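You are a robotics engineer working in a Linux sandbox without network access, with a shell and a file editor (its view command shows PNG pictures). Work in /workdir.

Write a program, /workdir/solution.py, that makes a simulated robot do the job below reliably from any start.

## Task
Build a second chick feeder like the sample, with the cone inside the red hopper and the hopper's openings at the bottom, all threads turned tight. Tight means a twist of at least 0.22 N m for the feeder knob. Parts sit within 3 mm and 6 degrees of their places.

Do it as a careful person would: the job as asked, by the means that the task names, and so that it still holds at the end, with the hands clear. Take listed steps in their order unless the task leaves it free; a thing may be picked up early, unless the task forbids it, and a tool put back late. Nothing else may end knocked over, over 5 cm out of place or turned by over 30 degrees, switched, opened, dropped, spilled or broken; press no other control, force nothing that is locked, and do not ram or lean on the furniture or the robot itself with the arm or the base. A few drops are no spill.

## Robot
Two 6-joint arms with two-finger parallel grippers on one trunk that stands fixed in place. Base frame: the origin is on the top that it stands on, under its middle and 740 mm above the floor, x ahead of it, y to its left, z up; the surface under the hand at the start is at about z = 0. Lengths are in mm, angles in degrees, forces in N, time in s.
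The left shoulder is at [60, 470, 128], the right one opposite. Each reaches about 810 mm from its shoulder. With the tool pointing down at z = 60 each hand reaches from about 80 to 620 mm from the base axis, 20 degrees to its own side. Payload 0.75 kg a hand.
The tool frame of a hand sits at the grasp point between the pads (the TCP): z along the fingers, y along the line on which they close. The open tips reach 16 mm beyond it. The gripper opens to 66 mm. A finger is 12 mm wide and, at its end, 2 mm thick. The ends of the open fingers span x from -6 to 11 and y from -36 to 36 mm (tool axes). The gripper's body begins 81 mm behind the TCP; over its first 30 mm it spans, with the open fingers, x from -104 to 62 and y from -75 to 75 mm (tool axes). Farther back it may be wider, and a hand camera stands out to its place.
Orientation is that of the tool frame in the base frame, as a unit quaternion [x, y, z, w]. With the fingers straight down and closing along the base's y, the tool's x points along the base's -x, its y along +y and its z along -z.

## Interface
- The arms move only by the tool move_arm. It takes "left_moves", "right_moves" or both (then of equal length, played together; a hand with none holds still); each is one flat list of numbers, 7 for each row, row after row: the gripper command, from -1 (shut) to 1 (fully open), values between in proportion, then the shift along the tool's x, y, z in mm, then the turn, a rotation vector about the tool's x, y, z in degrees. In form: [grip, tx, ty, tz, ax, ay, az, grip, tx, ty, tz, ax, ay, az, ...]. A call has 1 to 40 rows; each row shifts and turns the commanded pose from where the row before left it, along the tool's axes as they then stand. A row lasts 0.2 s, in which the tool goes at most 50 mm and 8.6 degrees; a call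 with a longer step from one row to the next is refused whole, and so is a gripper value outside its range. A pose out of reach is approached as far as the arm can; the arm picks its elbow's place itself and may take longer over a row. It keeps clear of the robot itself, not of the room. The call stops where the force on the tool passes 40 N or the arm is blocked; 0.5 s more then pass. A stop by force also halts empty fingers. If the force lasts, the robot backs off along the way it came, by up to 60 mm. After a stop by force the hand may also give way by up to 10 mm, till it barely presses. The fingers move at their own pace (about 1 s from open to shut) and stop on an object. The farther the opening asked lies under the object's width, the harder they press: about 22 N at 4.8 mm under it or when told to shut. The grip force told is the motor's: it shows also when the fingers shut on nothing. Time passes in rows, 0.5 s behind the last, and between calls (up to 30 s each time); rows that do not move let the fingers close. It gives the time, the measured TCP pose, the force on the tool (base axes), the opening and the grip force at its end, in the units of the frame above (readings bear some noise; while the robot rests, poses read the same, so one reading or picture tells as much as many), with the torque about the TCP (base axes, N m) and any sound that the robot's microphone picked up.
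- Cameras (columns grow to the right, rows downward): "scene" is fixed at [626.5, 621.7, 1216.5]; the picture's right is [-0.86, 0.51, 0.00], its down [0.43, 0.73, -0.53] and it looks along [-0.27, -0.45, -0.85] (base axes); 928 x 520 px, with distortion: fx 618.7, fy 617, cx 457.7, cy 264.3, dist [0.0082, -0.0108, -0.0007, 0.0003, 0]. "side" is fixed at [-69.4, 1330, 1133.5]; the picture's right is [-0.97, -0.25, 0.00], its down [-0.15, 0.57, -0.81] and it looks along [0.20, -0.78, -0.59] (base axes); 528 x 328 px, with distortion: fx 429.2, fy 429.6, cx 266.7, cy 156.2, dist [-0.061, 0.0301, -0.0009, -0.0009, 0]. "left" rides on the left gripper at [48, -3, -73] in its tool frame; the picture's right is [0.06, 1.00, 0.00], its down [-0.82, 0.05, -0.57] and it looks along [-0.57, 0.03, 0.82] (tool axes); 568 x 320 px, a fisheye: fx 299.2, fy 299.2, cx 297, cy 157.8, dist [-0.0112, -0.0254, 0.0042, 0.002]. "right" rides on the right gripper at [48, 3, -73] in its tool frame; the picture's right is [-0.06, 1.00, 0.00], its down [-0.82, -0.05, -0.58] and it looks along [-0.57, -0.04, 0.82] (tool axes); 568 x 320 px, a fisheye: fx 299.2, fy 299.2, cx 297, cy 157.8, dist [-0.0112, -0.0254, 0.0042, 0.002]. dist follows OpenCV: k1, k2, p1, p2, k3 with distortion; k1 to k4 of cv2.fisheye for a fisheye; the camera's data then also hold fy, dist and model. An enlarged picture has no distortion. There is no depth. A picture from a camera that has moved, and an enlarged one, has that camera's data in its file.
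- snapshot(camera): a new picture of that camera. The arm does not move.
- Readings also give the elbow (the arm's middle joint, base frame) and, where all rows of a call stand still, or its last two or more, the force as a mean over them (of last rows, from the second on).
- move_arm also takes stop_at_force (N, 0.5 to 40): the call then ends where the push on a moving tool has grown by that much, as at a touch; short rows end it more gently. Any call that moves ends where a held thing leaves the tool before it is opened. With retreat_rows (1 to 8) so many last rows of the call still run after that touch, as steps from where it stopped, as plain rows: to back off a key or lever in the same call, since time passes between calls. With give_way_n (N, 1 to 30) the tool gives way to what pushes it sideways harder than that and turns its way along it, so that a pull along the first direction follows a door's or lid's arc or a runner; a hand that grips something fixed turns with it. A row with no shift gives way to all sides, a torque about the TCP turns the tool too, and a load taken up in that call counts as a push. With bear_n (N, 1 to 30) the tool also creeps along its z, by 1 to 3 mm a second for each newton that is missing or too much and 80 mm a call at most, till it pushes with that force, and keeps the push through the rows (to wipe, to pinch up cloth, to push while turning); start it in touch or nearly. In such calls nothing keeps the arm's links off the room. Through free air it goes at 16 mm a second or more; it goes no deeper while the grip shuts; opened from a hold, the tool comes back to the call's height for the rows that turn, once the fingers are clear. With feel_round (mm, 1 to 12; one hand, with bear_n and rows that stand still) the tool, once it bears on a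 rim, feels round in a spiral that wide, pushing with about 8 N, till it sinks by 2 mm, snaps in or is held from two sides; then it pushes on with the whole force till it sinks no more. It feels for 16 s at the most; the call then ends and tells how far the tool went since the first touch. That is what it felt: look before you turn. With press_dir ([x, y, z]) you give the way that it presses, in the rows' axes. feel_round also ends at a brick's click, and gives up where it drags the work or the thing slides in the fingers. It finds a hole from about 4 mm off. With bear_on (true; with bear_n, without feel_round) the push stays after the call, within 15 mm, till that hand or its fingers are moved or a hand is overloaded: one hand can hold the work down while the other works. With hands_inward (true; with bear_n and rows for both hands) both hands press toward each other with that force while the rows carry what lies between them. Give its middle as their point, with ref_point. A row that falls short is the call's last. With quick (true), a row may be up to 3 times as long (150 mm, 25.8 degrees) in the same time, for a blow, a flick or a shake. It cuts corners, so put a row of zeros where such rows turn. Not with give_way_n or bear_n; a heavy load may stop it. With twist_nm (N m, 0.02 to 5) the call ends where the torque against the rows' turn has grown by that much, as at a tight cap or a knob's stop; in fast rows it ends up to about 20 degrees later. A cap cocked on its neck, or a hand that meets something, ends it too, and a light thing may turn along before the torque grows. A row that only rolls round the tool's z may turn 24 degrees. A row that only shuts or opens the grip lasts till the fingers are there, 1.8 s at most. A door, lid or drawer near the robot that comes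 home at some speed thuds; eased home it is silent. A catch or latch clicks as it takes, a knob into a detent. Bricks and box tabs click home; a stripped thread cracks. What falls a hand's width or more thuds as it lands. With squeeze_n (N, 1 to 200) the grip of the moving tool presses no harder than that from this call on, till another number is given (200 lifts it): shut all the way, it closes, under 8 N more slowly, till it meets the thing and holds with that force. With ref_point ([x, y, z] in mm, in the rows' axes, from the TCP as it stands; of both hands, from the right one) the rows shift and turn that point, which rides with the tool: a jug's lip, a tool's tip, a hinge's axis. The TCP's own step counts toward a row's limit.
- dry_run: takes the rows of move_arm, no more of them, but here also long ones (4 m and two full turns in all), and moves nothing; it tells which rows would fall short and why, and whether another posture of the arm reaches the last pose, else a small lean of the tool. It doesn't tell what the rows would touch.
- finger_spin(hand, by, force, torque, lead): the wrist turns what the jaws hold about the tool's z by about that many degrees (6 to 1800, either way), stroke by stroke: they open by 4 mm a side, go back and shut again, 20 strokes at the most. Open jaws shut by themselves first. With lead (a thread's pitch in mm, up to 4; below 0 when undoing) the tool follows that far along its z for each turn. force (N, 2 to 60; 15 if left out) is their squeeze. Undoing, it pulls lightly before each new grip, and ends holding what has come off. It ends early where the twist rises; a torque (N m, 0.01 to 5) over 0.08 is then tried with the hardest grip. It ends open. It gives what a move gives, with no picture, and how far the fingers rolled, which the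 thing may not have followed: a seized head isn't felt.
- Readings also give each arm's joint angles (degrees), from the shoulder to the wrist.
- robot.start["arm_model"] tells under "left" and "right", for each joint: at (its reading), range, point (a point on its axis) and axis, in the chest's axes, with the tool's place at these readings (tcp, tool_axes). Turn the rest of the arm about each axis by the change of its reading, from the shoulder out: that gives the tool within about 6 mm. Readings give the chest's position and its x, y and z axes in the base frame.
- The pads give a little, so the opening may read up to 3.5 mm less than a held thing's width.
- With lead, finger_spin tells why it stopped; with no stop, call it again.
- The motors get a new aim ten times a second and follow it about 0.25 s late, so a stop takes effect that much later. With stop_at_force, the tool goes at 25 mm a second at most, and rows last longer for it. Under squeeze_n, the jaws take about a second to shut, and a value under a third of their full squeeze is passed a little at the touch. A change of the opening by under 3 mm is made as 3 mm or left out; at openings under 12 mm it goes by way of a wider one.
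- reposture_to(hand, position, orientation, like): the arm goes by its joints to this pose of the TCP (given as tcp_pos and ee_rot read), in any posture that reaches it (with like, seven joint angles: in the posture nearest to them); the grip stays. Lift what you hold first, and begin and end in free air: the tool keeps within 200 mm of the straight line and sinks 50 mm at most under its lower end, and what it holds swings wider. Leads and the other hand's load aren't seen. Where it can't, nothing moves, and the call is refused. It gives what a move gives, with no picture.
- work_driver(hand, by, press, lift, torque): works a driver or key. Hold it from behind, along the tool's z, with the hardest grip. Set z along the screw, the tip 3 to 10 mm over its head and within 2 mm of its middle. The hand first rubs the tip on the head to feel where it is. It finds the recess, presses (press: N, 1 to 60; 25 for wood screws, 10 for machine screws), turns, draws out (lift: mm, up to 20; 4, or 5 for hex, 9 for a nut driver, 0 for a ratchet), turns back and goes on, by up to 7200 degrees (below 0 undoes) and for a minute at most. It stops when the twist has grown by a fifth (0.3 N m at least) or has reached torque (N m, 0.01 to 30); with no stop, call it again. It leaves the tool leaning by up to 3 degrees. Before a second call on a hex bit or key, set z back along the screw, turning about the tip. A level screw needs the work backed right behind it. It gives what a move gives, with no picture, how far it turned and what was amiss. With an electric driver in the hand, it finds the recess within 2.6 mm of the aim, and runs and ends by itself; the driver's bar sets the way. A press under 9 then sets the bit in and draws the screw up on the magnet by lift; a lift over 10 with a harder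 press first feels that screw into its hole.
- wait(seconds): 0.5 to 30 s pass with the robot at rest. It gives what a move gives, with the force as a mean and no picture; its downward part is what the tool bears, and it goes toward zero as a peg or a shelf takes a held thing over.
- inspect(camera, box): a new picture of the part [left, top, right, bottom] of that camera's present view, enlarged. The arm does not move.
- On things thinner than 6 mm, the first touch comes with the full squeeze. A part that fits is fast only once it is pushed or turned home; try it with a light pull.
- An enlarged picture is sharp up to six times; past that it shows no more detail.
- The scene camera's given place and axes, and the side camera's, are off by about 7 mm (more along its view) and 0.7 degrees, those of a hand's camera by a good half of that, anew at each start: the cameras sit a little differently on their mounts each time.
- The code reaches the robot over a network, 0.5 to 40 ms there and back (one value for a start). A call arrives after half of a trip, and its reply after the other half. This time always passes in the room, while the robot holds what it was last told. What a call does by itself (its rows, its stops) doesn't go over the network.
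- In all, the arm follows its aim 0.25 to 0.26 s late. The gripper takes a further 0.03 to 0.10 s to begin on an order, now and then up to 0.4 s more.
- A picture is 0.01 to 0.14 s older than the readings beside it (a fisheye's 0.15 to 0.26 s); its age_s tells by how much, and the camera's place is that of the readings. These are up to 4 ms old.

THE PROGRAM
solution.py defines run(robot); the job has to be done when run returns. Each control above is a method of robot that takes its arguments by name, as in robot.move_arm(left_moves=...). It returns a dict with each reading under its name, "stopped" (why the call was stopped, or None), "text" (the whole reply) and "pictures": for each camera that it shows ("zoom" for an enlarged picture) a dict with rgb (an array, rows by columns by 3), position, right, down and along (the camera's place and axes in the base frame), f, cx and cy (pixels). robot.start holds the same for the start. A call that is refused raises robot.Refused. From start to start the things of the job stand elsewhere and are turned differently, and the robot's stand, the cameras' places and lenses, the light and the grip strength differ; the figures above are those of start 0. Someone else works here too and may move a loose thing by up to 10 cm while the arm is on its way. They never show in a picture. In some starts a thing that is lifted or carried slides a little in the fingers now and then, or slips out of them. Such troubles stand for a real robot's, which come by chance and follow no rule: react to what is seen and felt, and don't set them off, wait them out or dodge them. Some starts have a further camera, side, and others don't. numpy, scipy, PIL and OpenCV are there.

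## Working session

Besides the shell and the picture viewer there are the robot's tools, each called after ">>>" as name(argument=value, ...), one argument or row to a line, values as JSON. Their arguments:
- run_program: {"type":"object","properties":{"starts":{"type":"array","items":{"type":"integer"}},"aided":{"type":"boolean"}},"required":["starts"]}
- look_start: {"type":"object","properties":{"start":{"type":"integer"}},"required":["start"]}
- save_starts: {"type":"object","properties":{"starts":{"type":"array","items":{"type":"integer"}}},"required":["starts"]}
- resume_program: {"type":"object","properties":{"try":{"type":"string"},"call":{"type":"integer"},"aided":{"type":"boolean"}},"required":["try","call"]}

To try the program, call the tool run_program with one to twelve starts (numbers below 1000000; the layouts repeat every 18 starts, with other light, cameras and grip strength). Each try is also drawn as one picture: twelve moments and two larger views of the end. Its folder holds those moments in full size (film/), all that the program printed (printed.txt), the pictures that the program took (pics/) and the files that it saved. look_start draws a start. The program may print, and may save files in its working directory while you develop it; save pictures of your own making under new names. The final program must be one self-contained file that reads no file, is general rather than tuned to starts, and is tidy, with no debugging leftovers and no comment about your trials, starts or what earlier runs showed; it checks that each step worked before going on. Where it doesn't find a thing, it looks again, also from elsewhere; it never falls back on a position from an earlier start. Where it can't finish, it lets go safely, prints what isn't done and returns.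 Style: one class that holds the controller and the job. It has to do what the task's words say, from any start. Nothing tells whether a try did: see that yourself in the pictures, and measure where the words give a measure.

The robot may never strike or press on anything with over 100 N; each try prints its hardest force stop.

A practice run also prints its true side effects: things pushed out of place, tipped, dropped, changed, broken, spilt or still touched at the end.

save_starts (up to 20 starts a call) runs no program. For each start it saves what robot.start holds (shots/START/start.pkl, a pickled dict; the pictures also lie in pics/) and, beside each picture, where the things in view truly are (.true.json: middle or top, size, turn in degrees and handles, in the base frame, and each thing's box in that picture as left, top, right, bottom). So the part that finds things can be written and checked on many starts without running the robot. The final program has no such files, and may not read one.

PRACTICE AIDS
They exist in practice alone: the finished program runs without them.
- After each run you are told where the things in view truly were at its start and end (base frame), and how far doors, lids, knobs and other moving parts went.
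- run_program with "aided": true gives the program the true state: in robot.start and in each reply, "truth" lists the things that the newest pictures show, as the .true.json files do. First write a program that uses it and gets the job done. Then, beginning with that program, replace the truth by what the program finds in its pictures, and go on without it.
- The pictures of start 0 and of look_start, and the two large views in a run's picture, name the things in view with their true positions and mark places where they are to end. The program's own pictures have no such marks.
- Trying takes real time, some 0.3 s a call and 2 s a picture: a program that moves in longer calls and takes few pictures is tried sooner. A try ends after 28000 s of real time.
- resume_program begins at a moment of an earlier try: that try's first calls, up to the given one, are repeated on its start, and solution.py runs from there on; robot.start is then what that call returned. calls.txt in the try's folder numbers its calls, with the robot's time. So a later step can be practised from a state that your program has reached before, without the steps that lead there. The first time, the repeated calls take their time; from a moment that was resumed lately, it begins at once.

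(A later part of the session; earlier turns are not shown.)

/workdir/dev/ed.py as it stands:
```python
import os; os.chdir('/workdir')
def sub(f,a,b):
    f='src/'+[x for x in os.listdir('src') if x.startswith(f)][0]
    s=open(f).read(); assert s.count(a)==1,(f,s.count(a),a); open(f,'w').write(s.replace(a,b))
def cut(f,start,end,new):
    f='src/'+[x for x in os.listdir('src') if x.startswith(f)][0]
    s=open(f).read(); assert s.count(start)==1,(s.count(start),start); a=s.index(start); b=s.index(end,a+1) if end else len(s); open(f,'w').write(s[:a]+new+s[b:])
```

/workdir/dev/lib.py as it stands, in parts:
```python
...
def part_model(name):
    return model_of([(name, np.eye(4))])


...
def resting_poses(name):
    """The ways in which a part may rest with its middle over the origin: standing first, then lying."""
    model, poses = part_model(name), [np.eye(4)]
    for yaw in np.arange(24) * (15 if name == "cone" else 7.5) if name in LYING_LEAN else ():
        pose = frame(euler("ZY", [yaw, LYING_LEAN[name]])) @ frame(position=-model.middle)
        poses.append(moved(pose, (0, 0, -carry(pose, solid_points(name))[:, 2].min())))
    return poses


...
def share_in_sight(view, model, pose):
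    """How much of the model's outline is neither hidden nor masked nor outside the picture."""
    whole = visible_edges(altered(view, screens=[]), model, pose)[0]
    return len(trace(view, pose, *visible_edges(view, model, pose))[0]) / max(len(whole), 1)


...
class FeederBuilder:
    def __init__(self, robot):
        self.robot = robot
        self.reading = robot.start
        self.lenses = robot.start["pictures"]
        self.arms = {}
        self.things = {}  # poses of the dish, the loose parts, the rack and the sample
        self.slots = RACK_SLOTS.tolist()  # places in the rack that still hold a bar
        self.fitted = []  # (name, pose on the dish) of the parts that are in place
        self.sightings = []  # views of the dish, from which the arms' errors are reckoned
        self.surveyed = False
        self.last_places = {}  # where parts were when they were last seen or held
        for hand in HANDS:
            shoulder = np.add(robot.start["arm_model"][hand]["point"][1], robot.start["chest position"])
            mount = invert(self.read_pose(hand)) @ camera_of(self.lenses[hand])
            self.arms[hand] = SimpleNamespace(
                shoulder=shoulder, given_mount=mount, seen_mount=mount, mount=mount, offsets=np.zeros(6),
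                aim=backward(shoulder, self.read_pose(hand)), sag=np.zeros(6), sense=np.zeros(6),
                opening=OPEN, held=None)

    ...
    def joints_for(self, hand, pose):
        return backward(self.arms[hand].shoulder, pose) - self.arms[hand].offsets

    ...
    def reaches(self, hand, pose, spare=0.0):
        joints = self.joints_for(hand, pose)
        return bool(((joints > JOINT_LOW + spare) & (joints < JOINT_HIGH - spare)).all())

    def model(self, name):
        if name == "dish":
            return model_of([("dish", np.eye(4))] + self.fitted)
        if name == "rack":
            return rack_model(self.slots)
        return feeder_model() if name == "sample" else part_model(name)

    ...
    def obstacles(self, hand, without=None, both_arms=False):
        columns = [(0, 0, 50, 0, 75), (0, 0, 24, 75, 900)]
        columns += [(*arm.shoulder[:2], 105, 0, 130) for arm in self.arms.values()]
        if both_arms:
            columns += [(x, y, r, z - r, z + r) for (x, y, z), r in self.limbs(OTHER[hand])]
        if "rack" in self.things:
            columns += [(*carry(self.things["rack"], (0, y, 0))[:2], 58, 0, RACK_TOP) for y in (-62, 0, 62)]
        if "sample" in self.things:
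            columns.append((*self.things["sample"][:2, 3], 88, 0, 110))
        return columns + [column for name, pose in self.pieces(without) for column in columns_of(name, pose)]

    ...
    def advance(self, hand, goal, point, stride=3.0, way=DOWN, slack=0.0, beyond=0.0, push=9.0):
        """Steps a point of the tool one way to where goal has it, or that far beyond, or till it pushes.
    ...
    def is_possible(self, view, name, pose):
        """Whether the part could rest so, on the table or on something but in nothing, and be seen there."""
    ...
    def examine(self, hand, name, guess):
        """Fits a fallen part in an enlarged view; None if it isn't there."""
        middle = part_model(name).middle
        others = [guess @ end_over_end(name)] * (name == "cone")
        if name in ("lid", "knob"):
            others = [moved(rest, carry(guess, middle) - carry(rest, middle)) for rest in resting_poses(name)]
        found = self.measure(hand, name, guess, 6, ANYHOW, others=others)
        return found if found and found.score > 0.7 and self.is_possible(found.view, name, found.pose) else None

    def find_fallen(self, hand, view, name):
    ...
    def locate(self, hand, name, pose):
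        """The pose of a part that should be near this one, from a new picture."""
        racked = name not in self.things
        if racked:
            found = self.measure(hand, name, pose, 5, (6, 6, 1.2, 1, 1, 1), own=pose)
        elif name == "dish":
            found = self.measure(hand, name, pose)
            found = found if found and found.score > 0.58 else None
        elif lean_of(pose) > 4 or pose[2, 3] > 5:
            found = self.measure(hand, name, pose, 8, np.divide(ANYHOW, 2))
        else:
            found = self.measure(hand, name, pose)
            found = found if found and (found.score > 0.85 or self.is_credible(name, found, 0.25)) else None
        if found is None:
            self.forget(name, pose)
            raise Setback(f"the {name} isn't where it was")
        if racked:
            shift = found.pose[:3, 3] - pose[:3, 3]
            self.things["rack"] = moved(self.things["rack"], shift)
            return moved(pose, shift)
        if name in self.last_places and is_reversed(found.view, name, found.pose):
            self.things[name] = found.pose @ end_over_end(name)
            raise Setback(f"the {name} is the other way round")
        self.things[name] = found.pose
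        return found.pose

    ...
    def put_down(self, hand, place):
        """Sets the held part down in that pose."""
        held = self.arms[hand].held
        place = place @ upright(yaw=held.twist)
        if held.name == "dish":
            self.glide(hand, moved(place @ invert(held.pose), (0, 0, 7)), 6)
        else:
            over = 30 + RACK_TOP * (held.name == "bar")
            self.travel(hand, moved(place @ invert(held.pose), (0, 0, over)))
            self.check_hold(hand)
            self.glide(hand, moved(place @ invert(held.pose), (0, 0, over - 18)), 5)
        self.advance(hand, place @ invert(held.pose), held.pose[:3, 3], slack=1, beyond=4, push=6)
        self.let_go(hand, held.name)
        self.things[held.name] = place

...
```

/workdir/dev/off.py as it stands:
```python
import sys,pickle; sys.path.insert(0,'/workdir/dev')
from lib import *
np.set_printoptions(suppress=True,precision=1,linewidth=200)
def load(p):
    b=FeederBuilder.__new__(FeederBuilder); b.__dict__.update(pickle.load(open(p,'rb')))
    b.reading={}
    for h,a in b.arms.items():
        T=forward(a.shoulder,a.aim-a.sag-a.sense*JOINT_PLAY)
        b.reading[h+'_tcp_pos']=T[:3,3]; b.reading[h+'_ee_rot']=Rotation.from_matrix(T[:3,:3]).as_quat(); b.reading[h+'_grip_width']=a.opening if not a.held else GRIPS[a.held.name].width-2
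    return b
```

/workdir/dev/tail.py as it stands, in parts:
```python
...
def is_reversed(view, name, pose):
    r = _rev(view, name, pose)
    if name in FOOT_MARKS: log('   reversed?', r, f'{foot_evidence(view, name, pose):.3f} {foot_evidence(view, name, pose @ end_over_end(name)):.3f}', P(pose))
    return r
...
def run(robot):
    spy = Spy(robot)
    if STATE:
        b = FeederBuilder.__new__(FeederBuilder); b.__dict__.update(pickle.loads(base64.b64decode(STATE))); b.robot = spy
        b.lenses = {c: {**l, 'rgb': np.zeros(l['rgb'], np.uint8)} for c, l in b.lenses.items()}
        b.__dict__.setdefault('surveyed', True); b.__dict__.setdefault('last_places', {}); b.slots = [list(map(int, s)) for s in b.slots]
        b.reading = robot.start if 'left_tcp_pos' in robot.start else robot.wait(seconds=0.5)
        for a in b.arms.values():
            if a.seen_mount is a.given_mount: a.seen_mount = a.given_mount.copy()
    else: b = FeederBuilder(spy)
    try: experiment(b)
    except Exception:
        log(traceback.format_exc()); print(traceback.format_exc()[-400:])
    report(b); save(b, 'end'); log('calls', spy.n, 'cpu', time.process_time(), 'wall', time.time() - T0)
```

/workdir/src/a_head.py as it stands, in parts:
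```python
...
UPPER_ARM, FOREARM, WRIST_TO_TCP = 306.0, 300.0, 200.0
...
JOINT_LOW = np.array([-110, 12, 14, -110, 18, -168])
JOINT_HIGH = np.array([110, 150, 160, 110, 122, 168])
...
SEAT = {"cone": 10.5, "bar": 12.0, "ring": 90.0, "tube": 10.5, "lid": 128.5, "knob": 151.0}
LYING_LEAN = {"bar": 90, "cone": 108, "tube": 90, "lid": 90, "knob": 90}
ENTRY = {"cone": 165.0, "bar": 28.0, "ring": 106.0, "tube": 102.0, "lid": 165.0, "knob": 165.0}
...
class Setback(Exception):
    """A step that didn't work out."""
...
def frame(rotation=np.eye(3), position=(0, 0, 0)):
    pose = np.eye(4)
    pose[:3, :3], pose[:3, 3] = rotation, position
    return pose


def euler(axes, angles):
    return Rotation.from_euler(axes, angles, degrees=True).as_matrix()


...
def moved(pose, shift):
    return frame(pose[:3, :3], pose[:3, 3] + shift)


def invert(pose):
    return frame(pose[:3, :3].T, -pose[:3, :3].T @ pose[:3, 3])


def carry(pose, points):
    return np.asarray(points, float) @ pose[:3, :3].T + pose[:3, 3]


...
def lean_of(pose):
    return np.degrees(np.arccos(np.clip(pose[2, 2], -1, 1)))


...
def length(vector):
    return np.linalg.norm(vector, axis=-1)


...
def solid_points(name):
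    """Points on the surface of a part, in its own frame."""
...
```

View /workdir/start0/pics/000_scene.png

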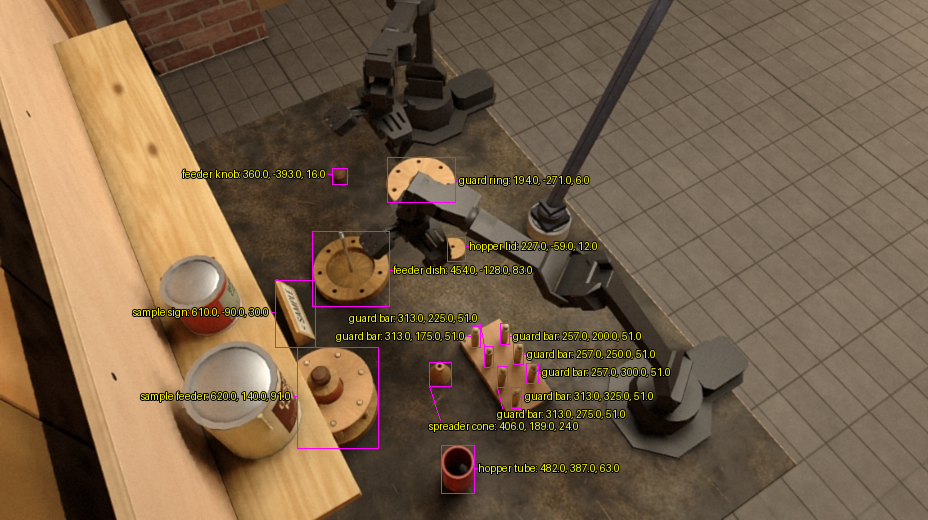

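```bash
cd /workdir/dev; cat > e10.py <<'EOF'
from ed import *
sub('a_','''LYING_LEAN = {"bar": 90, "cone": 108, "tube": 90, "lid": 90, "knob": 90}''','''LYING_LEANS = {"bar": (90,), "cone": (108,), "tube": (90,), "lid": (90,), "knob": (90, 125)}''')
sub('b_','''    for yaw in np.arange(24) * (15 if name == "cone" else 7.5) if name in LYING_LEAN else ():
        pose = frame(euler("ZY", [yaw, LYING_LEAN[name]])) @ frame(position=-model.middle)
        poses.append(moved(pose, (0, 0, -carry(pose, solid_points(name))[:, 2].min())))
''','''    for lean in LYING_LEANS.get(name, ()):
        for yaw in np.arange(24) * (7.5 if lean == 90 else 15):
            pose = frame(euler("ZY", [yaw, lean])) @ frame(position=-model.middle)
            poses.append(moved(pose, (0, 0, -carry(pose, solid_points(name))[:, 2].min())))
''')
sub('d_','''        return found if found and found.score > 0.7 and self.is_possible(found.view, name, found.pose) else None
''','''        if found is None or not self.is_possible(found.view, name, found.pose):
            return None
        return found if found.score > 0.9 - 0.2 * share_in_sight(found.view, part_model(name), found.pose) else None
''')
sub('e_','''if name in self.last_places and is_reversed(''','''if name in self.last_places and lean_of(found.pose) < 20 and is_reversed(''')
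sub('e_','''is the other way round''','''stands upside down''')
sub('c_','''        joints = self.joints_for(hand, pose)
        return bool(((joints > JOINT_LOW + spare) & (joints < JOINT_HIGH - spare)).all())
''','''        """Whether the joints allow the pose, with the arm clear of the mast."""
        joints = self.joints_for(hand, pose)
        links = np.linspace(self.arms[hand].shoulder, carry(pose, (0, 0, -WRIST_TO_TCP)), 20)
        return bool(((joints > JOINT_LOW + spare) & (joints < JOINT_HIGH - spare)).all()
                    and length(links[:, :2]).min() > 60 + spare)
''')
sub('c_','''        self.last_places = {}''','''        self.bad_spots = []  # columns round the places where a part couldn't be set down
        self.last_places = {}''')
sub('c_','''        columns = [(0, 0, 50, 0, 75), (0, 0, 24, 75, 900)]
''','''        columns = [(0, 0, 50, 0, 75), (0, 0, 24, 75, 900), *self.bad_spots]
''')
sub('e_','''        self.advance(hand, place @ invert(held.pose), held.pose[:3, 3], slack=1, beyond=4, push=6)
''','''        if self.advance(hand, place @ invert(held.pose), held.pose[:3, 3], slack=1, beyond=4, push=6) > 10:
            self.bad_spots.append((*place[:2, 3], 30, 0, 10))
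            raise Setback(f"the {held.name} can't be set down there")
''')
EOF
python3 e10.py; sed -i "s/b.__dict__.setdefault('last_places', {});/b.__dict__.setdefault('last_places', {}); b.__dict__.setdefault('bad_spots', []);/" tail.py; sed -i "s/    b.reading={}/    b.reading={}; b.__dict__.setdefault('bad_spots',[])/" off.py; python3 build.py x3.py; cat x3.py; cat trace.py; cat mk9.py; grep -n "put_down\|put_aside" ../src/*.py
```

```text
TRACE=('search','calibrate','install','tighten','mate','plan','pick','pick_fallen','put_aside','restage','put_down','advance','seat','find','look_at_seat','look_at_rack','find_fallen','is_seated','watch','regrip','twist_home')
def instrument():
    f=FeederBuilder.roll
    def g(self,hand,angle,**k):
        r=f(self,hand,angle,**k)
        if self.arms[hand].held and self.arms[hand].held.name=='knob' and self.width(hand)<36: log('     roll',round(angle),'z',self.tool(hand)[2,3],'M',self.reading[hand+'_moment'][2],'F',self.push(hand),'w',self.width(hand))
        return r
    FeederBuilder.roll=g
def experiment(b):
    instrument()
    b.build()
TRACE=('search','calibrate','install','tighten','mate','plan','pick','restage','put_down','lower','press','line_up','recover','verify')
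"""mk9.py "{start:{index:rows}}" -> dev/x9.py"""
import sys,pickle
plans=eval(sys.argv[1]); table={}
for s,p in plans.items():
    st=pickle.load(open(f'/workdir/shots/{s}/start.pkl','rb')); table[tuple(st['left_tcp_pos'][:2])]=p
src=open('/workdir/dev/x3.py').read().replace("'pick_fallen',","'pick_fallen','lay_handy',").split('def experiment')[0]
src+=f'PLANS={table!r}\n'+'''
def torture(b, plan):
    f=FeederBuilder.send
    def g(self,hand,aims,**k):
        a=self.arms[hand]; i=len(self.fitted)
        if i in plan and a.held and not a.opening and a.held.name!='dish' and not a.held.seated:
            if plan[i]>=len(aims): plan[i]-=len(aims)+1
            else:
                f(self,hand,aims[:max(plan.pop(i),0)+1],**k)
                log('   DROP',a.held.name,P(self.tool(hand)@a.held.pose))
                self.set_opening(hand,min(GRIPS[a.held.name].width+10,66)); self.set_opening(hand,0)
                log('   NOT DROPPED'); return False
        return f(self,hand,aims,**k)
    FeederBuilder.send=g
    t=FeederBuilder.tour
    def tour(self,near=None):
        for n,h in enumerate(t(self,near)):
            if near is not None and n>=12: raise RuntimeError('lost')
            yield h
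    FeederBuilder.tour=tour
    p=FeederBuilder.persist
    def persist(self,step,*a):
        try: r=p(self,step,*a)
        except RuntimeError: r=False
        if not r and a and a[0] in ('bar','cone'):
            log('   SKIP',a[0]); print('SKIP',a[0]); self.release()
            for arm in self.arms.values(): arm.held=None
            self.things.pop(a[0],None); return True
        return r
    FeederBuilder.persist=persist
def experiment(b):
    instrument()
    key=min(PLANS,key=lambda k:length(np.subtract(k,b.robot.start['left_tcp_pos'][:2])))
    plan=dict(PLANS[key]) if not STATE else {}
    log('plan',plan); torture(b,plan)
    b.build()
'''
open('/workdir/dev/x9.py','w').write(src)
../src/e_handle.py:173:                        return self.put_down(take.hand, turned_to(place, DOWN * np.sign(take.tilt)))
../src/e_handle.py:190:    def put_down(self, hand, place):
../src/e_handle.py:207:    def put_aside(self, hand):
../src/e_handle.py:220:                return self.put_down(hand, upright(*place, leave.heading))
../src/z_job.py:46:                        self.put_down(hand, upright(*spot, 0, heading))
../src/z_job.py:68:                    return self.put_down(hand, place @ upright(yaw=leave.heading))
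../src/z_job.py:120:            self.put_aside(hand)
../src/z_job.py:151:            self.put_aside(hand)
../src/z_job.py:365:            self.put_aside(hand)
```

>>> run_program(
  starts=[58,59,60,61,62,63,64,65,68,69,70,71],
  aided=true,
)

```text
start 58: the program ran to its end; ended at 1169 s after 731 calls; force stops 0; side effects: none; picture: runs/040_start58/film.png
truly, at the start (base frame, mm): feeder dish middle [213.0, -11.0, 83.0], turned -45.0 degrees; guard bar middle [263.0, 325.0, 51.0], turned -90.0 degrees; guard bar middle [263.0, 275.0, 51.0], turned -90.0 degrees; guard bar middle [263.0, 225.0, 51.0], turned -90.0 degrees; guard bar middle [263.0, 175.0, 51.0], turned -90.0 degrees; guard bar middle [207.0, 300.0, 51.0], turned -90.0 degrees; guard bar middle [207.0, 250.0, 51.0], turned -90.0 degrees; guard bar middle [207.0, 200.0, 51.0], turned -90.0 degrees; spreader cone middle [372.0, 177.0, 24.0], turned 70.0 degrees; guard ring middle [254.0, -295.0, 6.0], turned -90.0 degrees; hopper tube middle [421.0, 333.0, 63.0], turned 12.0 degrees; hopper lid middle [456.0, -158.0, 12.0], turned 166.0 degrees; feeder knob middle [409.0, 15.0, 16.0], turned -31.0 degrees; sample sign middle [560.0, -90.0, 30.0], turned -94.0 degrees; sample feeder middle [570.0, 140.0, 91.0], turned -80.0 degrees
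truly, at the end (base frame, mm): feeder dish middle [216.0, -11.0, 83.0], turned -102.0 degrees; guard bar middle [202.0, -78.0, 59.0], turned -180.0 degrees; guard bar middle [260.0, -63.0, 59.0], turned -122.0 degrees; guard bar middle [285.0, -9.0, 59.0], turned 172.0 degrees; guard bar middle [257.0, 44.0, 59.0], turned -162.0 degrees; guard bar middle [154.0, -42.0, 59.0], turned -169.0 degrees; guard bar middle [153.0, 18.0, 59.0], turned 161.0 degrees; guard bar middle [199.0, 56.0, 59.0], turned -135.0 degrees; spreader cone middle [217.0, -11.0, 34.0], turned -146.0 degrees; guard ring middle [217.0, -11.0, 96.0], turned -101.0 degrees; hopper tube middle [216.0, -12.0, 72.0], turned -92.0 degrees; hopper lid middle [216.0, -11.0, 139.0], turned 144.0 degrees; feeder knob middle [216.0, -11.0, 166.0], turned -119.0 degrees; oyster shell tin middle [648.0, 323.0, 593.0], turned -80.0 degrees
The feeder is built and its knob is tight.

start 59: the program ran to its end; ended at 816 s after 555 calls; force stops 0; side effects: none; picture: runs/040_start59/film.png
truly, at the start (base frame, mm): feeder dish middle [297.0, 47.0, 83.0], turned -32.0 degrees; guard bar middle [313.0, 375.0, 51.0], turned -90.0 degrees; guard bar middle [313.0, 325.0, 51.0], turned -90.0 degrees; guard bar middle [313.0, 275.0, 51.0], turned -90.0 degrees; guard bar middle [313.0, 225.0, 51.0], turned -90.0 degrees; guard bar middle [257.0, 350.0, 51.0], turned -90.0 degrees; guard bar middle [257.0, 300.0, 51.0], turned -90.0 degrees; guard bar middle [257.0, 250.0, 51.0], turned -90.0 degrees; spreader cone middle [449.0, 214.0, 24.0], turned -46.0 degrees; guard ring middle [330.0, -215.0, 6.0], turned 112.0 degrees; hopper tube middle [401.0, 344.0, 63.0], turned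 -109.0 degrees; hopper lid middle [510.0, 17.0, 12.0], turned 36.0 degrees; feeder knob middle [521.0, -134.0, 16.0], turned -129.0 degrees; sample feeder middle [620.0, 190.0, 91.0], turned -80.0 degrees; sample sign middle [610.0, -40.0, 30.0], turned -94.0 degrees
truly, at the end (base frame, mm): feeder dish middle [243.0, 48.0, 83.0], turned -32.0 degrees; guard bar middle [195.0, -1.0, 59.0], turned -138.0 degrees; guard bar middle [309.0, 72.0, 59.0], turned -27.0 degrees; guard bar middle [266.0, 113.0, 59.0], turned -110.0 degrees; guard bar middle [206.0, 106.0, 59.0], turned -114.0 degrees; guard bar middle [252.0, -20.0, 59.0], turned -83.0 degrees; guard bar middle [302.0, 12.0, 59.0], turned -95.0 degrees; guard bar middle [175.0, 56.0, 59.0], turned -74.0 degrees; spreader cone middle [244.0, 48.0, 34.0], turned -125.0 degrees; guard ring middle [244.0, 48.0, 96.0], turned 123.0 degrees; hopper tube middle [244.0, 47.0, 73.0], turned -150.0 degrees; hopper lid middle [244.0, 48.0, 140.0], turned 15.0 degrees; feeder knob middle [521.0, -134.0, 16.0], turned -129.0 degrees
Setback: the ring isn't between the fingers any more.
Setback: the knob is out of reach.
Setback: the knob is out of reach.
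Setback: the knob is out of reach.
Setback: the knob is out of reach.
Not done. Still to fit: knob.

start 60: the program ran to its end; ended at 1155 s after 713 calls; force stops 0; side effects: none; picture: runs/040_start60/film.png
truly, at the start (base frame, mm): feeder dish middle [227.0, 48.0, 83.0], turned -88.0 degrees; guard bar middle [313.0, 425.0, 51.0], turned -90.0 degrees; guard bar middle [313.0, 375.0, 51.0], turned -90.0 degrees; guard bar middle [313.0, 325.0, 51.0], turned -90.0 degrees; guard bar middle [313.0, 275.0, 51.0], turned -90.0 degrees; guard bar middle [257.0, 400.0, 51.0], turned -90.0 degrees; guard bar middle [257.0, 350.0, 51.0], turned -90.0 degrees; guard bar middle [257.0, 300.0, 51.0], turned -90.0 degrees; spreader cone middle [418.0, 226.0, 24.0], turned -173.0 degrees; guard ring middle [411.0, -294.0, 6.0], turned 19.0 degrees; hopper tube middle [137.0, 331.0, 63.0], turned 161.0 degrees; hopper lid middle [415.0, 68.0, 12.0], turned -77.0 degrees; feeder knob middle [523.0, 20.0, 16.0], turned -76.0 degrees; sample sign middle [610.0, 10.0, 30.0], turned -94.0 degrees; sample feeder middle [620.0, 240.0, 91.0], turned -80.0 degrees
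truly, at the end (base frame, mm): feeder dish middle [224.0, 54.0, 83.0], turned -103.0 degrees; guard bar middle [162.0, 24.0, 59.0], turned -156.0 degrees; guard bar middle [162.0, 83.0, 59.0], turned -100.0 degrees; guard bar middle [267.0, 108.0, 59.0], turned -122.0 degrees; guard bar middle [208.0, 121.0, 59.0], turned -138.0 degrees; guard bar middle [209.0, -14.0, 59.0], turned -98.0 degrees; guard bar middle [267.0, 0.0, 59.0], turned -110.0 degrees; guard bar middle [292.0, 54.0, 59.0], turned -80.0 degrees; spreader cone middle [224.0, 53.0, 34.0], turned -124.0 degrees; guard ring middle [224.0, 54.0, 96.0], turned 103.0 degrees; hopper tube middle [223.0, 53.0, 72.0], turned 139.0 degrees; hopper lid middle [223.0, 54.0, 139.0], turned -113.0 degrees; feeder knob middle [224.0, 54.0, 166.0], turned -160.0 degrees
The feeder is built and its knob is tight.

start 61: the program ran to its end; ended at 1362 s after 853 calls; force stops 0; side effects: none; picture: runs/040_start61/film.png
truly, at the start (base frame, mm): feeder dish middle [359.0, 39.0, 83.0], turned -66.0 degrees; guard bar middle [313.0, 375.0, 51.0], turned -90.0 degrees; guard bar middle [313.0, 325.0, 51.0], turned -90.0 degrees; guard bar middle [313.0, 275.0, 51.0], turned -90.0 degrees; guard bar middle [313.0, 225.0, 51.0], turned -90.0 degrees; guard bar middle [257.0, 350.0, 51.0], turned -90.0 degrees; guard bar middle [257.0, 300.0, 51.0], turned -90.0 degrees; guard bar middle [257.0, 250.0, 51.0], turned -90.0 degrees; spreader cone middle [408.0, 203.0, 24.0], turned 2.0 degrees; guard ring middle [294.0, -259.0, 6.0], turned 142.0 degrees; hopper tube middle [407.0, 362.0, 63.0], turned -98.0 degrees; hopper lid middle [594.0, -230.0, 12.0], turned -130.0 degrees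; feeder knob middle [528.0, 51.0, 16.0], turned 100.0 degrees; sample feeder middle [620.0, 190.0, 91.0], turned -80.0 degrees; sample sign middle [610.0, -40.0, 30.0], turned -94.0 degrees
truly, at the end (base frame, mm): feeder dish middle [318.0, 67.0, 83.0], turned -156.0 degrees; guard bar middle [257.0, 99.0, 59.0], turned 157.0 degrees; guard bar middle [360.0, 12.0, 59.0], turned -123.0 degrees; guard bar middle [387.0, 66.0, 59.0], turned 171.0 degrees; guard bar middle [363.0, 120.0, 59.0], turned 167.0 degrees; guard bar middle [255.0, 39.0, 59.0], turned -145.0 degrees; guard bar middle [301.0, 1.0, 59.0], turned -174.0 degrees; guard bar middle [305.0, 135.0, 59.0], turned -140.0 degrees; spreader cone middle [318.0, 67.0, 34.0], turned 148.0 degrees; guard ring middle [319.0, 67.0, 96.0], turned 101.0 degrees; hopper tube middle [319.0, 67.0, 72.0], turned 136.0 degrees; hopper lid middle [318.0, 68.0, 139.0], turned -178.0 degrees; feeder knob middle [318.0, 67.0, 166.0], turned -16.0 degrees
Setback: the cone isn't between the fingers any more.
The feeder is built and its knob is tight.

start 62: the program ran to its end; ended at 1254 s after 823 calls; force stops 0; side effects: none; picture: runs/040_start62/film.png
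truly, at the start (base frame, mm): feeder dish middle [244.0, -47.0, 83.0], turned -97.0 degrees; guard bar middle [263.0, 325.0, 51.0], turned -90.0 degrees; guard bar middle [263.0, 275.0, 51.0], turned -90.0 degrees; guard bar middle [263.0, 225.0, 51.0], turned -90.0 degrees; guard bar middle [263.0, 175.0, 51.0], turned -90.0 degrees; guard bar middle [207.0, 300.0, 51.0], turned -90.0 degrees; guard bar middle [207.0, 250.0, 51.0], turned -90.0 degrees; guard bar middle [207.0, 200.0, 51.0], turned -90.0 degrees; spreader cone middle [377.0, 222.0, 24.0], turned 83.0 degrees; guard ring middle [316.0, -312.0, 6.0], turned -95.0 degrees; hopper tube middle [121.0, 173.0, 63.0], turned 104.0 degrees; hopper lid middle [461.0, -39.0, 12.0], turned -126.0 degrees; feeder knob middle [452.0, -259.0, 16.0], turned 73.0 degrees; sample sign middle [560.0, -90.0, 30.0], turned -94.0 degrees; sample feeder middle [570.0, 140.0, 91.0], turned -80.0 degrees
truly, at the end (base frame, mm): feeder dish middle [239.0, -48.0, 83.0], turned -166.0 degrees; guard bar middle [184.0, -5.0, 59.0], turned -171.0 degrees; guard bar middle [238.0, 22.0, 59.0], turned -146.0 degrees; guard bar middle [292.0, -4.0, 59.0], turned -174.0 degrees; guard bar middle [210.0, -110.0, 59.0], turned -176.0 degrees; guard bar middle [270.0, -110.0, 59.0], turned 145.0 degrees; guard bar middle [306.0, -62.0, 59.0], turned 164.0 degrees; guard bar middle [172.0, -64.0, 59.0], turned 154.0 degrees; spreader cone middle [239.0, -48.0, 34.0], turned -5.0 degrees; guard ring middle [240.0, -48.0, 96.0], turned -63.0 degrees; hopper tube middle [239.0, -47.0, 72.0], turned 45.0 degrees; hopper lid middle [239.0, -47.0, 139.0], turned -175.0 degrees; feeder knob middle [239.0, -48.0, 166.0], turned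 27.0 degrees
The feeder is built and its knob is tight.

start 63: the program ran to its end; ended at 1540 s after 1037 calls; force stops 0; side effects: none; picture: runs/040_start63/film.png
truly, at the start (base frame, mm): feeder dish middle [381.0, 58.0, 83.0], turned -179.0 degrees; guard bar middle [313.0, 375.0, 51.0], turned -90.0 degrees; guard bar middle [313.0, 325.0, 51.0], turned -90.0 degrees; guard bar middle [313.0, 275.0, 51.0], turned -90.0 degrees; guard bar middle [313.0, 225.0, 51.0], turned -90.0 degrees; guard bar middle [257.0, 350.0, 51.0], turned -90.0 degrees; guard bar middle [257.0, 300.0, 51.0], turned -90.0 degrees; guard bar middle [257.0, 250.0, 51.0], turned -90.0 degrees; spreader cone middle [417.0, 208.0, 24.0], turned 85.0 degrees; guard ring middle [259.0, -184.0, 6.0], turned -7.0 degrees; hopper tube middle [406.0, 315.0, 63.0], turned -87.0 degrees; hopper lid middle [228.0, 137.0, 12.0], turned 25.0 degrees; feeder knob middle [504.0, -63.0, 16.0], turned -93.0 degrees; sample feeder middle [620.0, 190.0, 91.0], turned -80.0 degrees; sample sign middle [610.0, -40.0, 30.0], turned -94.0 degrees
truly, at the end (base frame, mm): feeder dish middle [200.0, -2.0, 83.0], turned 74.0 degrees; guard bar middle [161.0, 55.0, 59.0], turned 132.0 degrees; guard bar middle [212.0, -70.0, 59.0], turned -136.0 degrees; guard bar middle [261.0, -36.0, 59.0], turned 140.0 degrees; guard bar middle [264.0, 24.0, 59.0], turned 155.0 degrees; guard bar middle [131.0, 3.0, 59.0], turned 156.0 degrees; guard bar middle [154.0, -53.0, 59.0], turned 133.0 degrees; guard bar middle [220.0, 64.0, 59.0], turned -176.0 degrees; spreader cone middle [200.0, -1.0, 34.0], turned -156.0 degrees; guard ring middle [201.0, -1.0, 96.0], turned -81.0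 degrees; hopper tube middle [201.0, -2.0, 72.0], turned 142.0 degrees; hopper lid middle [201.0, -2.0, 139.0], turned -69.0 degrees; feeder knob middle [200.0, -2.0, 166.0], turned 173.0 degrees
Setback: the knob isn't where it was.
The feeder is built and its knob is tight.

start 64: the program ran to its end; ended at 1236 s after 759 calls; force stops 0; side effects: none; picture: runs/040_start64/film.png
truly, at the start (base frame, mm): feeder dish middle [279.0, -79.0, 83.0], turned 8.0 degrees; guard bar middle [313.0, 275.0, 51.0], turned -90.0 degrees; guard bar middle [313.0, 225.0, 51.0], turned -90.0 degrees; guard bar middle [313.0, 175.0, 51.0], turned -90.0 degrees; guard bar middle [313.0, 125.0, 51.0], turned -90.0 degrees; guard bar middle [257.0, 250.0, 51.0], turned -90.0 degrees; guard bar middle [257.0, 200.0, 51.0], turned -90.0 degrees; guard bar middle [257.0, 150.0, 51.0], turned -90.0 degrees; spreader cone middle [475.0, 104.0, 24.0], turned 21.0 degrees; guard ring middle [240.0, -311.0, 6.0], turned -141.0 degrees; hopper tube middle [441.0, 198.0, 63.0], turned 117.0 degrees; hopper lid middle [447.0, -383.0, 12.0], turned 161.0 degrees; feeder knob middle [481.0, -138.0, 16.0], turned -81.0 degrees; sample feeder middle [620.0, 90.0, 91.0], turned -80.0 degrees; sample sign middle [610.0, -140.0, 30.0], turned -94.0 degrees
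truly, at the end (base frame, mm): feeder dish middle [172.0, -33.0, 83.0], turned 93.0 degrees; guard bar middle [205.0, -93.0, 59.0], turned -61.0 degrees; guard bar middle [145.0, -96.0, 59.0], turned -1.0 degrees; guard bar middle [106.0, -52.0, 59.0], turned -43.0 degrees; guard bar middle [240.0, -44.0, 59.0], turned -32.0 degrees; guard bar middle [224.0, 13.0, 59.0], turned -101.0 degrees; guard bar middle [168.0, 36.0, 59.0], turned -92.0 degrees; guard bar middle [116.0, 8.0, 59.0], turned -34.0 degrees; spreader cone middle [172.0, -33.0, 34.0], turned 29.0 degrees; guard ring middle [171.0, -32.0, 96.0], turned -10.0 degrees; hopper tube middle [171.0, -32.0, 72.0], turned 148.0 degrees; hopper lid middle [171.0, -33.0, 139.0], turned -67.0 degrees; feeder knob middle [172.0, -33.0, 166.0], turned 17.0 degrees
Setback: the knob isn't where it was.
The feeder is built and its knob is tight.

start 65: the program ran to its end; ended at 1137 s after 702 calls; force stops 0; side effects: none; picture: runs/040_start65/film.png
truly, at the start (base frame, mm): feeder dish middle [276.0, 35.0, 83.0], turned 8.0 degrees; guard bar middle [313.0, 325.0, 51.0], turned -90.0 degrees; guard bar middle [313.0, 275.0, 51.0], turned -90.0 degrees; guard bar middle [313.0, 225.0, 51.0], turned -90.0 degrees; guard bar middle [313.0, 175.0, 51.0], turned -90.0 degrees; guard bar middle [257.0, 300.0, 51.0], turned -90.0 degrees; guard bar middle [257.0, 250.0, 51.0], turned -90.0 degrees; guard bar middle [257.0, 200.0, 51.0], turned -90.0 degrees; spreader cone middle [435.0, 246.0, 24.0], turned -178.0 degrees; guard ring middle [179.0, -248.0, 6.0], turned 166.0 degrees; hopper tube middle [96.0, 228.0, 63.0], turned 173.0 degrees; hopper lid middle [435.0, -22.0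, 12.0], turned -96.0 degrees; feeder knob middle [329.0, -313.0, 16.0], turned 163.0 degrees; sample feeder middle [620.0, 140.0, 91.0], turned -80.0 degrees; sample sign middle [610.0, -90.0, 30.0], turned -94.0 degrees
truly, at the end (base frame, mm): feeder dish middle [273.0, 44.0, 83.0], turned -80.0 degrees; guard bar middle [205.0, 46.0, 59.0], turned 172.0 degrees; guard bar middle [233.0, 99.0, 59.0], turned 121.0 degrees; guard bar middle [292.0, 110.0, 59.0], turned -175.0 degrees; guard bar middle [337.0, 70.0, 59.0], turned 170.0 degrees; guard bar middle [228.0, -8.0, 59.0], turned 162.0 degrees; guard bar middle [286.0, -24.0, 59.0], turned -143.0 degrees; guard bar middle [334.0, 11.0, 59.0], turned 151.0 degrees; spreader cone middle [273.0, 43.0, 34.0], turned 128.0 degrees; guard ring middle [274.0, 43.0, 96.0], turned 74.0 degrees; hopper tube middle [273.0, 42.0, 72.0], turned 104.0 degrees; hopper lid middle [273.0, 43.0, 139.0], turned 143.0 degrees; feeder knob middle [273.0, 44.0, 166.0], turned 144.0 degrees
Setback: the knob isn't between the fingers any more.
The feeder is built and its knob is tight.

start 68: the program ran to its end; ended at 1131 s after 707 calls; force stops 0; side effects: none; picture: runs/040_start68/film.png
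truly, at the start (base frame, mm): feeder dish middle [217.0, 8.0, 83.0], turned -17.0 degrees; guard bar middle [313.0, 425.0, 51.0], turned -90.0 degrees; guard bar middle [313.0, 375.0, 51.0], turned -90.0 degrees; guard bar middle [313.0, 325.0, 51.0], turned -90.0 degrees; guard bar middle [313.0, 275.0, 51.0], turned -90.0 degrees; guard bar middle [257.0, 400.0, 51.0], turned -90.0 degrees; guard bar middle [257.0, 350.0, 51.0], turned -90.0 degrees; guard bar middle [257.0, 300.0, 51.0], turned -90.0 degrees; spreader cone middle [427.0, 229.0, 24.0], turned -145.0 degrees; guard ring middle [466.0, -274.0, 6.0], turned 72.0 degrees; hopper tube middle [436.0, 404.0, 63.0], turned 108.0 degrees; hopper lid middle [227.0, -180.0, 12.0], turned 116.0 degrees; feeder knob middle [456.0, -46.0, 16.0], turned -166.0 degrees; sample sign middle [610.0, 10.0, 30.0], turned -94.0 degrees; sample feeder middle [620.0, 240.0, 91.0], turned -80.0 degrees
truly, at the end (base frame, mm): feeder dish middle [229.0, 18.0, 83.0], turned 71.0 degrees; guard bar middle [252.0, 83.0, 59.0], turned 3.0 degrees; guard bar middle [192.0, 76.0, 59.0], turned -53.0 degrees; guard bar middle [180.0, -31.0, 59.0], turned -19.0 degrees; guard bar middle [160.0, 26.0, 59.0], turned -33.0 degrees; guard bar middle [294.0, 41.0, 59.0], turned -51.0 degrees; guard bar middle [287.0, -19.0, 59.0], turned -33.0 degrees; guard bar middle [237.0, -51.0, 59.0], turned -100.0 degrees; spreader cone middle [230.0, 18.0, 34.0], turned -150.0 degrees; guard ring middle [228.0, 18.0, 96.0], turned -135.0 degrees; hopper tube middle [229.0, 19.0, 72.0], turned 135.0 degrees; hopper lid middle [229.0, 19.0, 139.0], turned -144.0 degrees; feeder knob middle [229.0, 18.0, 166.0], turned 174.0 degrees
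The feeder is built and its knob is tight.

start 69: the program ran to its end; ended at 1113 s after 711 calls; force stops 0; side effects: none; picture: runs/040_start69/film.png
truly, at the start (base frame, mm): feeder dish middle [345.0, 79.0, 83.0], turned 9.0 degrees; guard bar middle [313.0, 375.0, 51.0], turned -90.0 degrees; guard bar middle [313.0, 325.0, 51.0], turned -90.0 degrees; guard bar middle [313.0, 275.0, 51.0], turned -90.0 degrees; guard bar middle [313.0, 225.0, 51.0], turned -90.0 degrees; guard bar middle [257.0, 350.0, 51.0], turned -90.0 degrees; guard bar middle [257.0, 300.0, 51.0], turned -90.0 degrees; guard bar middle [257.0, 250.0, 51.0], turned -90.0 degrees; spreader cone middle [411.0, 323.0, 24.0], turned -146.0 degrees; guard ring middle [135.0, -195.0, 6.0], turned 11.0 degrees; hopper tube middle [82.0, 84.0, 63.0], turned -43.0 degrees; hopper lid middle [430.0, -134.0, 12.0], turned -13.0 degrees; feeder knob middle [532.0, -144.0, 16.0], turned -104.0 degrees; sample feeder middle [620.0, 190.0, 91.0], turned -80.0 degrees; sample sign middle [610.0, -40.0, 30.0], turned -94.0 degrees
truly, at the end (base frame, mm): feeder dish middle [339.0, 87.0, 83.0], turned -55.0 degrees; guard bar middle [379.0, 30.0, 59.0], turned -121.0 degrees; guard bar middle [279.0, 120.0, 59.0], turned 159.0 degrees; guard bar middle [327.0, 155.0, 59.0], turned -146.0 degrees; guard bar middle [385.0, 138.0, 59.0], turned -164.0 degrees; guard bar middle [320.0, 20.0, 59.0], turned -175.0 degrees; guard bar middle [275.0, 60.0, 59.0], turned -157.0 degrees; guard bar middle [408.0, 83.0, 59.0], turned 164.0 degrees; spreader cone middle [339.0, 86.0, 34.0], turned -134.0 degrees; guard ring middle [340.0, 86.0, 96.0], turned -157.0 degrees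; hopper tube middle [339.0, 86.0, 72.0], turned -71.0 degrees; hopper lid middle [339.0, 87.0, 139.0], turned -45.0 degrees; feeder knob middle [339.0, 87.0, 166.0], turned -91.0 degrees
The feeder is built and its knob is tight.

start 70: the program ran to its end; ended at 1143 s after 713 calls; force stops 0; side effects: none; picture: runs/040_start70/film.png
truly, at the start (base frame, mm): feeder dish middle [169.0, -4.0, 83.0], turned 92.0 degrees; guard bar middle [313.0, 325.0, 51.0], turned -90.0 degrees; guard bar middle [313.0, 275.0, 51.0], turned -90.0 degrees; guard bar middle [313.0, 225.0, 51.0], turned -90.0 degrees; guard bar middle [313.0, 175.0, 51.0], turned -90.0 degrees; guard bar middle [257.0, 300.0, 51.0], turned -90.0 degrees; guard bar middle [257.0, 250.0, 51.0], turned -90.0 degrees; guard bar middle [257.0, 200.0, 51.0], turned -90.0 degrees; spreader cone middle [429.0, 199.0, 24.0], turned 152.0 degrees; guard ring middle [180.0, -264.0, 6.0], turned -131.0 degrees; hopper tube middle [415.0, 300.0, 63.0], turned 178.0 degrees; hopper lid middle [453.0, -250.0, 12.0], turned -12.0 degrees; feeder knob middle [534.0, -71.0, 16.0], turned 26.0 degrees; sample sign middle [610.0, -90.0, 30.0], turned -94.0 degrees; sample feeder middle [620.0, 140.0, 91.0], turned -80.0 degrees
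truly, at the end (base frame, mm): feeder dish middle [167.0, -23.0, 83.0], turned 69.0 degrees; guard bar middle [116.0, -70.0, 59.0], turned -134.0 degrees; guard bar middle [99.0, -13.0, 59.0], turned -39.0 degrees; guard bar middle [133.0, 36.0, 59.0], turned -122.0 degrees; guard bar middle [192.0, 41.0, 59.0], turned -137.0 degrees; guard bar middle [172.0, -92.0, 59.0], turned -147.0 degrees; guard bar middle [224.0, -63.0, 59.0], turned -91.0 degrees; guard bar middle [233.0, -3.0, 59.0], turned -172.0 degrees; spreader cone middle [167.0, -24.0, 34.0], turned -49.0 degrees; guard ring middle [167.0, -22.0, 96.0], turned -34.0 degrees; hopper tube middle [167.0, -23.0, 72.0], turned 107.0 degrees; hopper lid middle [167.0, -23.0, 139.0], turned 13.0 degrees; feeder knob middle [167.0, -23.0, 166.0], turned 19.0 degrees
The feeder is built and its knob is tight.

start 71: the program ran to its end; ended at 1185 s after 739 calls; force stops 0; side effects: none; picture: runs/040_start71/film.png
truly, at the start (base frame, mm): feeder dish middle [298.0, -1.0, 83.0], turned -178.0 degrees; guard bar middle [263.0, 375.0, 51.0], turned -90.0 degrees; guard bar middle [263.0, 325.0, 51.0], turned -90.0 degrees; guard bar middle [263.0, 275.0, 51.0], turned -90.0 degrees; guard bar middle [263.0, 225.0, 51.0], turned -90.0 degrees; guard bar middle [207.0, 350.0, 51.0], turned -90.0 degrees; guard bar middle [207.0, 300.0, 51.0], turned -90.0 degrees; guard bar middle [207.0, 250.0, 51.0], turned -90.0 degrees; spreader cone middle [384.0, 210.0, 24.0], turned -145.0 degrees; guard ring middle [149.0, -273.0, 6.0], turned 144.0 degrees; hopper tube middle [399.0, 348.0, 63.0], turned 174.0 degrees; hopper lid middle [489.0, -231.0, 12.0], turned 140.0 degrees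; feeder knob middle [477.0, 11.0, 16.0], turned -91.0 degrees; sample feeder middle [570.0, 190.0, 91.0], turned -80.0 degrees; sample sign middle [560.0, -40.0, 30.0], turned -94.0 degrees
truly, at the end (base frame, mm): feeder dish middle [282.0, 43.0, 83.0], turned -43.0 degrees; guard bar middle [257.0, 107.0, 59.0], turned 42.0 degrees; guard bar middle [216.0, 63.0, 59.0], turned 85.0 degrees; guard bar middle [225.0, 4.0, 59.0], turned 29.0 degrees; guard bar middle [277.0, -26.0, 59.0], turned 32.0 degrees; guard bar middle [317.0, 102.0, 59.0], turned 66.0 degrees; guard bar middle [351.0, 53.0, 59.0], turned 22.0 degrees; guard bar middle [333.0, -4.0, 59.0], turned 74.0 degrees; spreader cone middle [281.0, 43.0, 34.0], turned -164.0 degrees; guard ring middle [282.0, 43.0, 96.0], turned -95.0 degrees; hopper tube middle [281.0, 42.0, 72.0], turned -98.0 degrees; hopper lid middle [282.0, 43.0, 139.0], turned -58.0 degrees; feeder knob middle [282.0, 43.0, 166.0], turned 39.0 degrees; oyster shell tin middle [648.0, 373.0, 593.0], turned -80.0 degrees
The feeder is built and its knob is tight.
```

```bash
cd /workdir && awk '/install knob/,0' runs/040_start59/log.txt | head -30 | cut -c1-200; grep -n "knob" runs/040_start59/log.txt | head -8 | cut -c1-200; ls runs/040_start59/state_5*
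```

```text
[554 t806] install knob [  0.   0. 151.]
[554 t806] plan knob [253.  52. 151.]
[554 t806] restage knob
   RAISED restage the knob is out of reach
   RAISED install the knob is out of reach
[554 t806] install knob [  0.   0. 151.]
[554 t806] plan knob [253.  52. 151.]
[554 t806] restage knob
   RAISED restage the knob is out of reach
   RAISED install the knob is out of reach
[554 t806] install knob [  0.   0. 151.]
[554 t806] plan knob [253.  52. 151.]
[554 t806] restage knob
   RAISED restage the knob is out of reach
   RAISED install the knob is out of reach
[554 t806] install knob [  0.   0. 151.]
[554 t806] plan knob [253.  52. 151.]
[554 t806] restage knob
   RAISED restage the knob is out of reach
   RAISED install the knob is out of reach
left offsets [ 1.08 -0.14 -0.22 -0.3   0.2  -2.25] mount [-0.3   1.4  -1.07]
right offsets [ 0.63 -0.19 -0.29 -0.94 -2.73 -0.45] mount [-0.1  -0.08  0.5 ]
dish [253.   52.1   0.4] yaw 123.4 lean 0.2
rack [290.3 303.3  -0.1] yaw 0.5 lean 0.4
knob [ 529.3 -128.7   -1.2] yaw 132.1 lean 0.1
sample [624.1 196.7  -1.6] yaw 152.2 lean 0.2
calls 555 cpu 50.47 wall 764.04
25:[47 t94] search ['sample', 'ring', 'rack', 'tube', 'lid', 'cone', 'knob']
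30:   fit26 knob 0.92 n139 [ 529.3 -128.7   -1.2] yaw 132.1 lean 0.1 d [ 2.9 -4.5 -1.2]
31:   fit27 dish+knob+lid+ring+tube 0.77 n675 [624.1 196.7  -1.6] yaw 152.2 lean 0.2 d [ 2.3 -3.4 -1.6]
307:[554 t806] install knob [  0.   0. 151.]
308:[554 t806] plan knob [253.  52. 151.]
309:[554 t806] restage knob
310:   RAISED restage the knob is out of reach
311:   RAISED install the knob is out of reach
runs/040_start59/state_516.pkl
runs/040_start59/state_531.pkl
runs/040_start59/state_554.pkl
runs/040_start59/state_555.pkl
runs/040_start59/state_59.pkl
```

```bash
cd /workdir && for r in 63 64; do echo == $r; grep -n " knob 0\.\|knob isn" runs/040_start$r/log.txt | head -12 | cut -c1-170; done; echo == 65; grep -n -B12 -A22 "RAISED.*knob isn't betw" runs/040_start65/log.txt | cut -c1-170 | head -60
```

```text
== 63
30:   fit26 knob 0.14 n184 [401.8 318.9   0.1] yaw -177.6 lean 0.1 d [ 1.  -2.9  0.1]
31:   fit27 knob 0.13 n141 [457.4 325.1   0.1] yaw -176.5 lean 0.0 d [ 2.8 -5.8  0.1]
34:   fit30 knob 0.92 n154 [507.4 -67.8  -2.1] yaw -144.5 lean 0.1 d [ 1.9  2.5 -2.1]
329:   fit108 knob 0.02 n260 [507.  -68.   -2.1] yaw -144.5 lean 0.1 d [-0.4 -0.2 -0. ]
330:   RAISED pick the knob isn't where it was
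331:   RAISED restage the knob isn't where it was
332:   RAISED install the knob isn't where it was
337:   fit110 knob 0.94 n234 [531.2   6.2  -0.5] yaw -0.8 lean 0.2 d [0.7 1.2 0.4]
338:   fit111 knob 0.28 n153 [304.8 -21.8  13.6] yaw 5.7 lean 89.1 d [-0.5  1.7 -2.9]
339:   fit112 knob 0.30 n188 [607.5 -15.8  23.9] yaw -160.7 lean 118.9 d [-2.6 -6.3  4.3]
341:   fit113 knob 0.95 n232 [531.2   6.3  -0.5] yaw -129.2 lean 0.2 d [ 1.8  1.8 -0.5]
347:   fit114 knob 0.94 n273 [532.3   6.1   0.4] yaw -129.4 lean 0.2 d [ 1.1 -0.1  0.9]
== 64
33:   fit28 knob 0.25 n151 [612.2 104.1  -0.4] yaw 154.8 lean 0.1 d [ 1.9  6.9 -0.4]
34:   fit29 knob 0.86 n140 [ 484.3 -139.1   -1.1] yaw 127.9 lean 0.1 d [ 2.7 -5.8 -1.1]
308:   fit101 knob 0.07 n243 [ 488.2 -123.6   -1.1] yaw 127.9 lean 0.1 d [ 3.9 15.5  0. ]
309:   RAISED pick the knob isn't where it was
310:   RAISED install the knob isn't where it was
315:   fit103 knob 0.96 n233 [514.4 -87.    0.8] yaw 1.9 lean 0.1 d [-0.9  0.3  2.3]
317:   fit104 knob 0.97 n233 [514.6 -86.8   0.3] yaw -135.9 lean 0.1 d [0.1 1.6 0.3]
323:   fit105 knob 0.92 n253 [516.1 -87.7   0.8] yaw -136.8 lean 0.1 d [ 1.5 -0.9  0.5]
325:   fit106 knob 0.96 n252 [516.3 -87.6   1. ] yaw -137.2 lean 0.2 d [0.1 0.1 0.2]
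331:   fit107 knob 0.97 n223 [ 5.3 -0.3 23.6] yaw -179.9 lean 164.1 d [-0.  -0.5 -0.1]
337:   fit108 knob 0.99 n254 [ 420.5 -172.1    0.6] yaw 43.0 lean 0.1 d [-0.1  1.1  0.6]
339:   fit109 knob 0.95 n262 [ 420.9 -171.9    0.5] yaw 42.6 lean 0.0 d [ 0.4  0.2 -0.2]
== 65
284-   fit89 lid 0.97 n232 [280.5  40.3 129.4] yaw 110.8 lean 0.2 d [ 0.4  1.2 -1.6]
285-[526 t752] install knob [  0.   0. 151.]
286-[526 t752] plan knob [280.  39. 154.]
287-[526 t752] restage knob
288-[526 t752] pick right knob [ 324. -310.   -1.] [ 0.  0. 24.] 
289-   fit90 knob 0.96 n253 [ 326.5 -312.5   -1.1] yaw 107.1 lean 0.3 d [ 2.4 -2.3  0.1]
290-   fit91 knob 0.97 n257 [ 326.5 -312.3   -1.2] yaw 108.6 lean 0.4 d [-0.   0.2 -0.1]
291-[532 t762] advance right [ 327. -312.   23.]  8 
292-    -> 0.5 tool [ 326.5 -312.1   23.3] F [-0.2  0.1  1.3] w 53.9
293-    -> None tool [ 328.3 -312.1   57.2] F [ 0.5 -0.2 -2.4] w 32.8 part [ 328.9 -311.9   33.2] yaw 30.8 lean 0.6
294-[541 t774] put_down right [120.  25.   0.]
295-   STOPPED move_arm stopped in row 6 (right hand): the held thing left the tool; the commanded pose is now the measured one
296:   RAISED put_down the knob isn't between the fingers any more
297:   RAISED restage the knob isn't between the fingers any more
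298:   RAISED install the knob isn't between the fingers any more
299-[543 t785] install knob [  0.   0. 151.]
300-[546 t790] find knob [  0.   0. 151.]
301-[549 t803] find_fallen left  knob
302-   anyhow92 knob 2s [105. -19.  16.]
303-   fit93 knob 0.91 n253 [113.6 -31.5  17.7] yaw -144.4 lean 90.0 d [ 0.4 -0.1  1.4]
304-   -> find_fallen 0.91 [113.6 -31.5  17.7] yaw -144.4 lean 90.0
305-   fit94 knob 0.33 n238 [104.7 -21.3   0.9] yaw 89.3 lean 0.1 d [0.1 1.1 0.9]
306-   reversed? True 0.000 0.477 [113.6 -31.5  17.7] yaw -144.4 lean 90.0
307-   -> find False
308-[551 t803] pick_fallen knob [280.  39. 154.]
309-[551 t803] pick right knob [97. -8. 18.] [-6.  0. 21.] 
310-   fit95 knob 0.95 n323 [95.8 -7.  15.2] yaw 20.0 lean 90.5 d [-1.3  0.6 -2.6]
311-   fit96 knob 0.96 n316 [95.6 -7.2 15.4] yaw 23.1 lean 90.5 d [-0.2 -0.1  0.2]
312-[558 t829] advance right [108. -25.  22.]  8 
313-    -> -0.3 tool [107.2 -24.8  21.4] F [-0.3 -2.8  1.1] w 44.4
314-    -> None tool [108.  -23.3  54.8] F [-1.2  0.4 -2.1] w 31.9 part [96.2 -6.4 48.2] yaw 97.9 lean 90.5
315-[567 t841] put_aside right
316-[567 t841] put_down right [130. -15.   0.]
317-   fit97 knob 0.88 n270 [10.  -0.2 19.9] yaw 179.8 lean 134.6 d [0.1 0.1 0.7]
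318-[571 t853] advance right [132. -22.  21.] 
319-    -> 2.2 tool [132.  -18.8  23.2] F [-1.1 -2.8  8. ] w 31.9 part [129.5 -11.9   2.2] yaw 111.3 lean 0.5
320-[579 t863] plan knob [280.  39. 154.]
```

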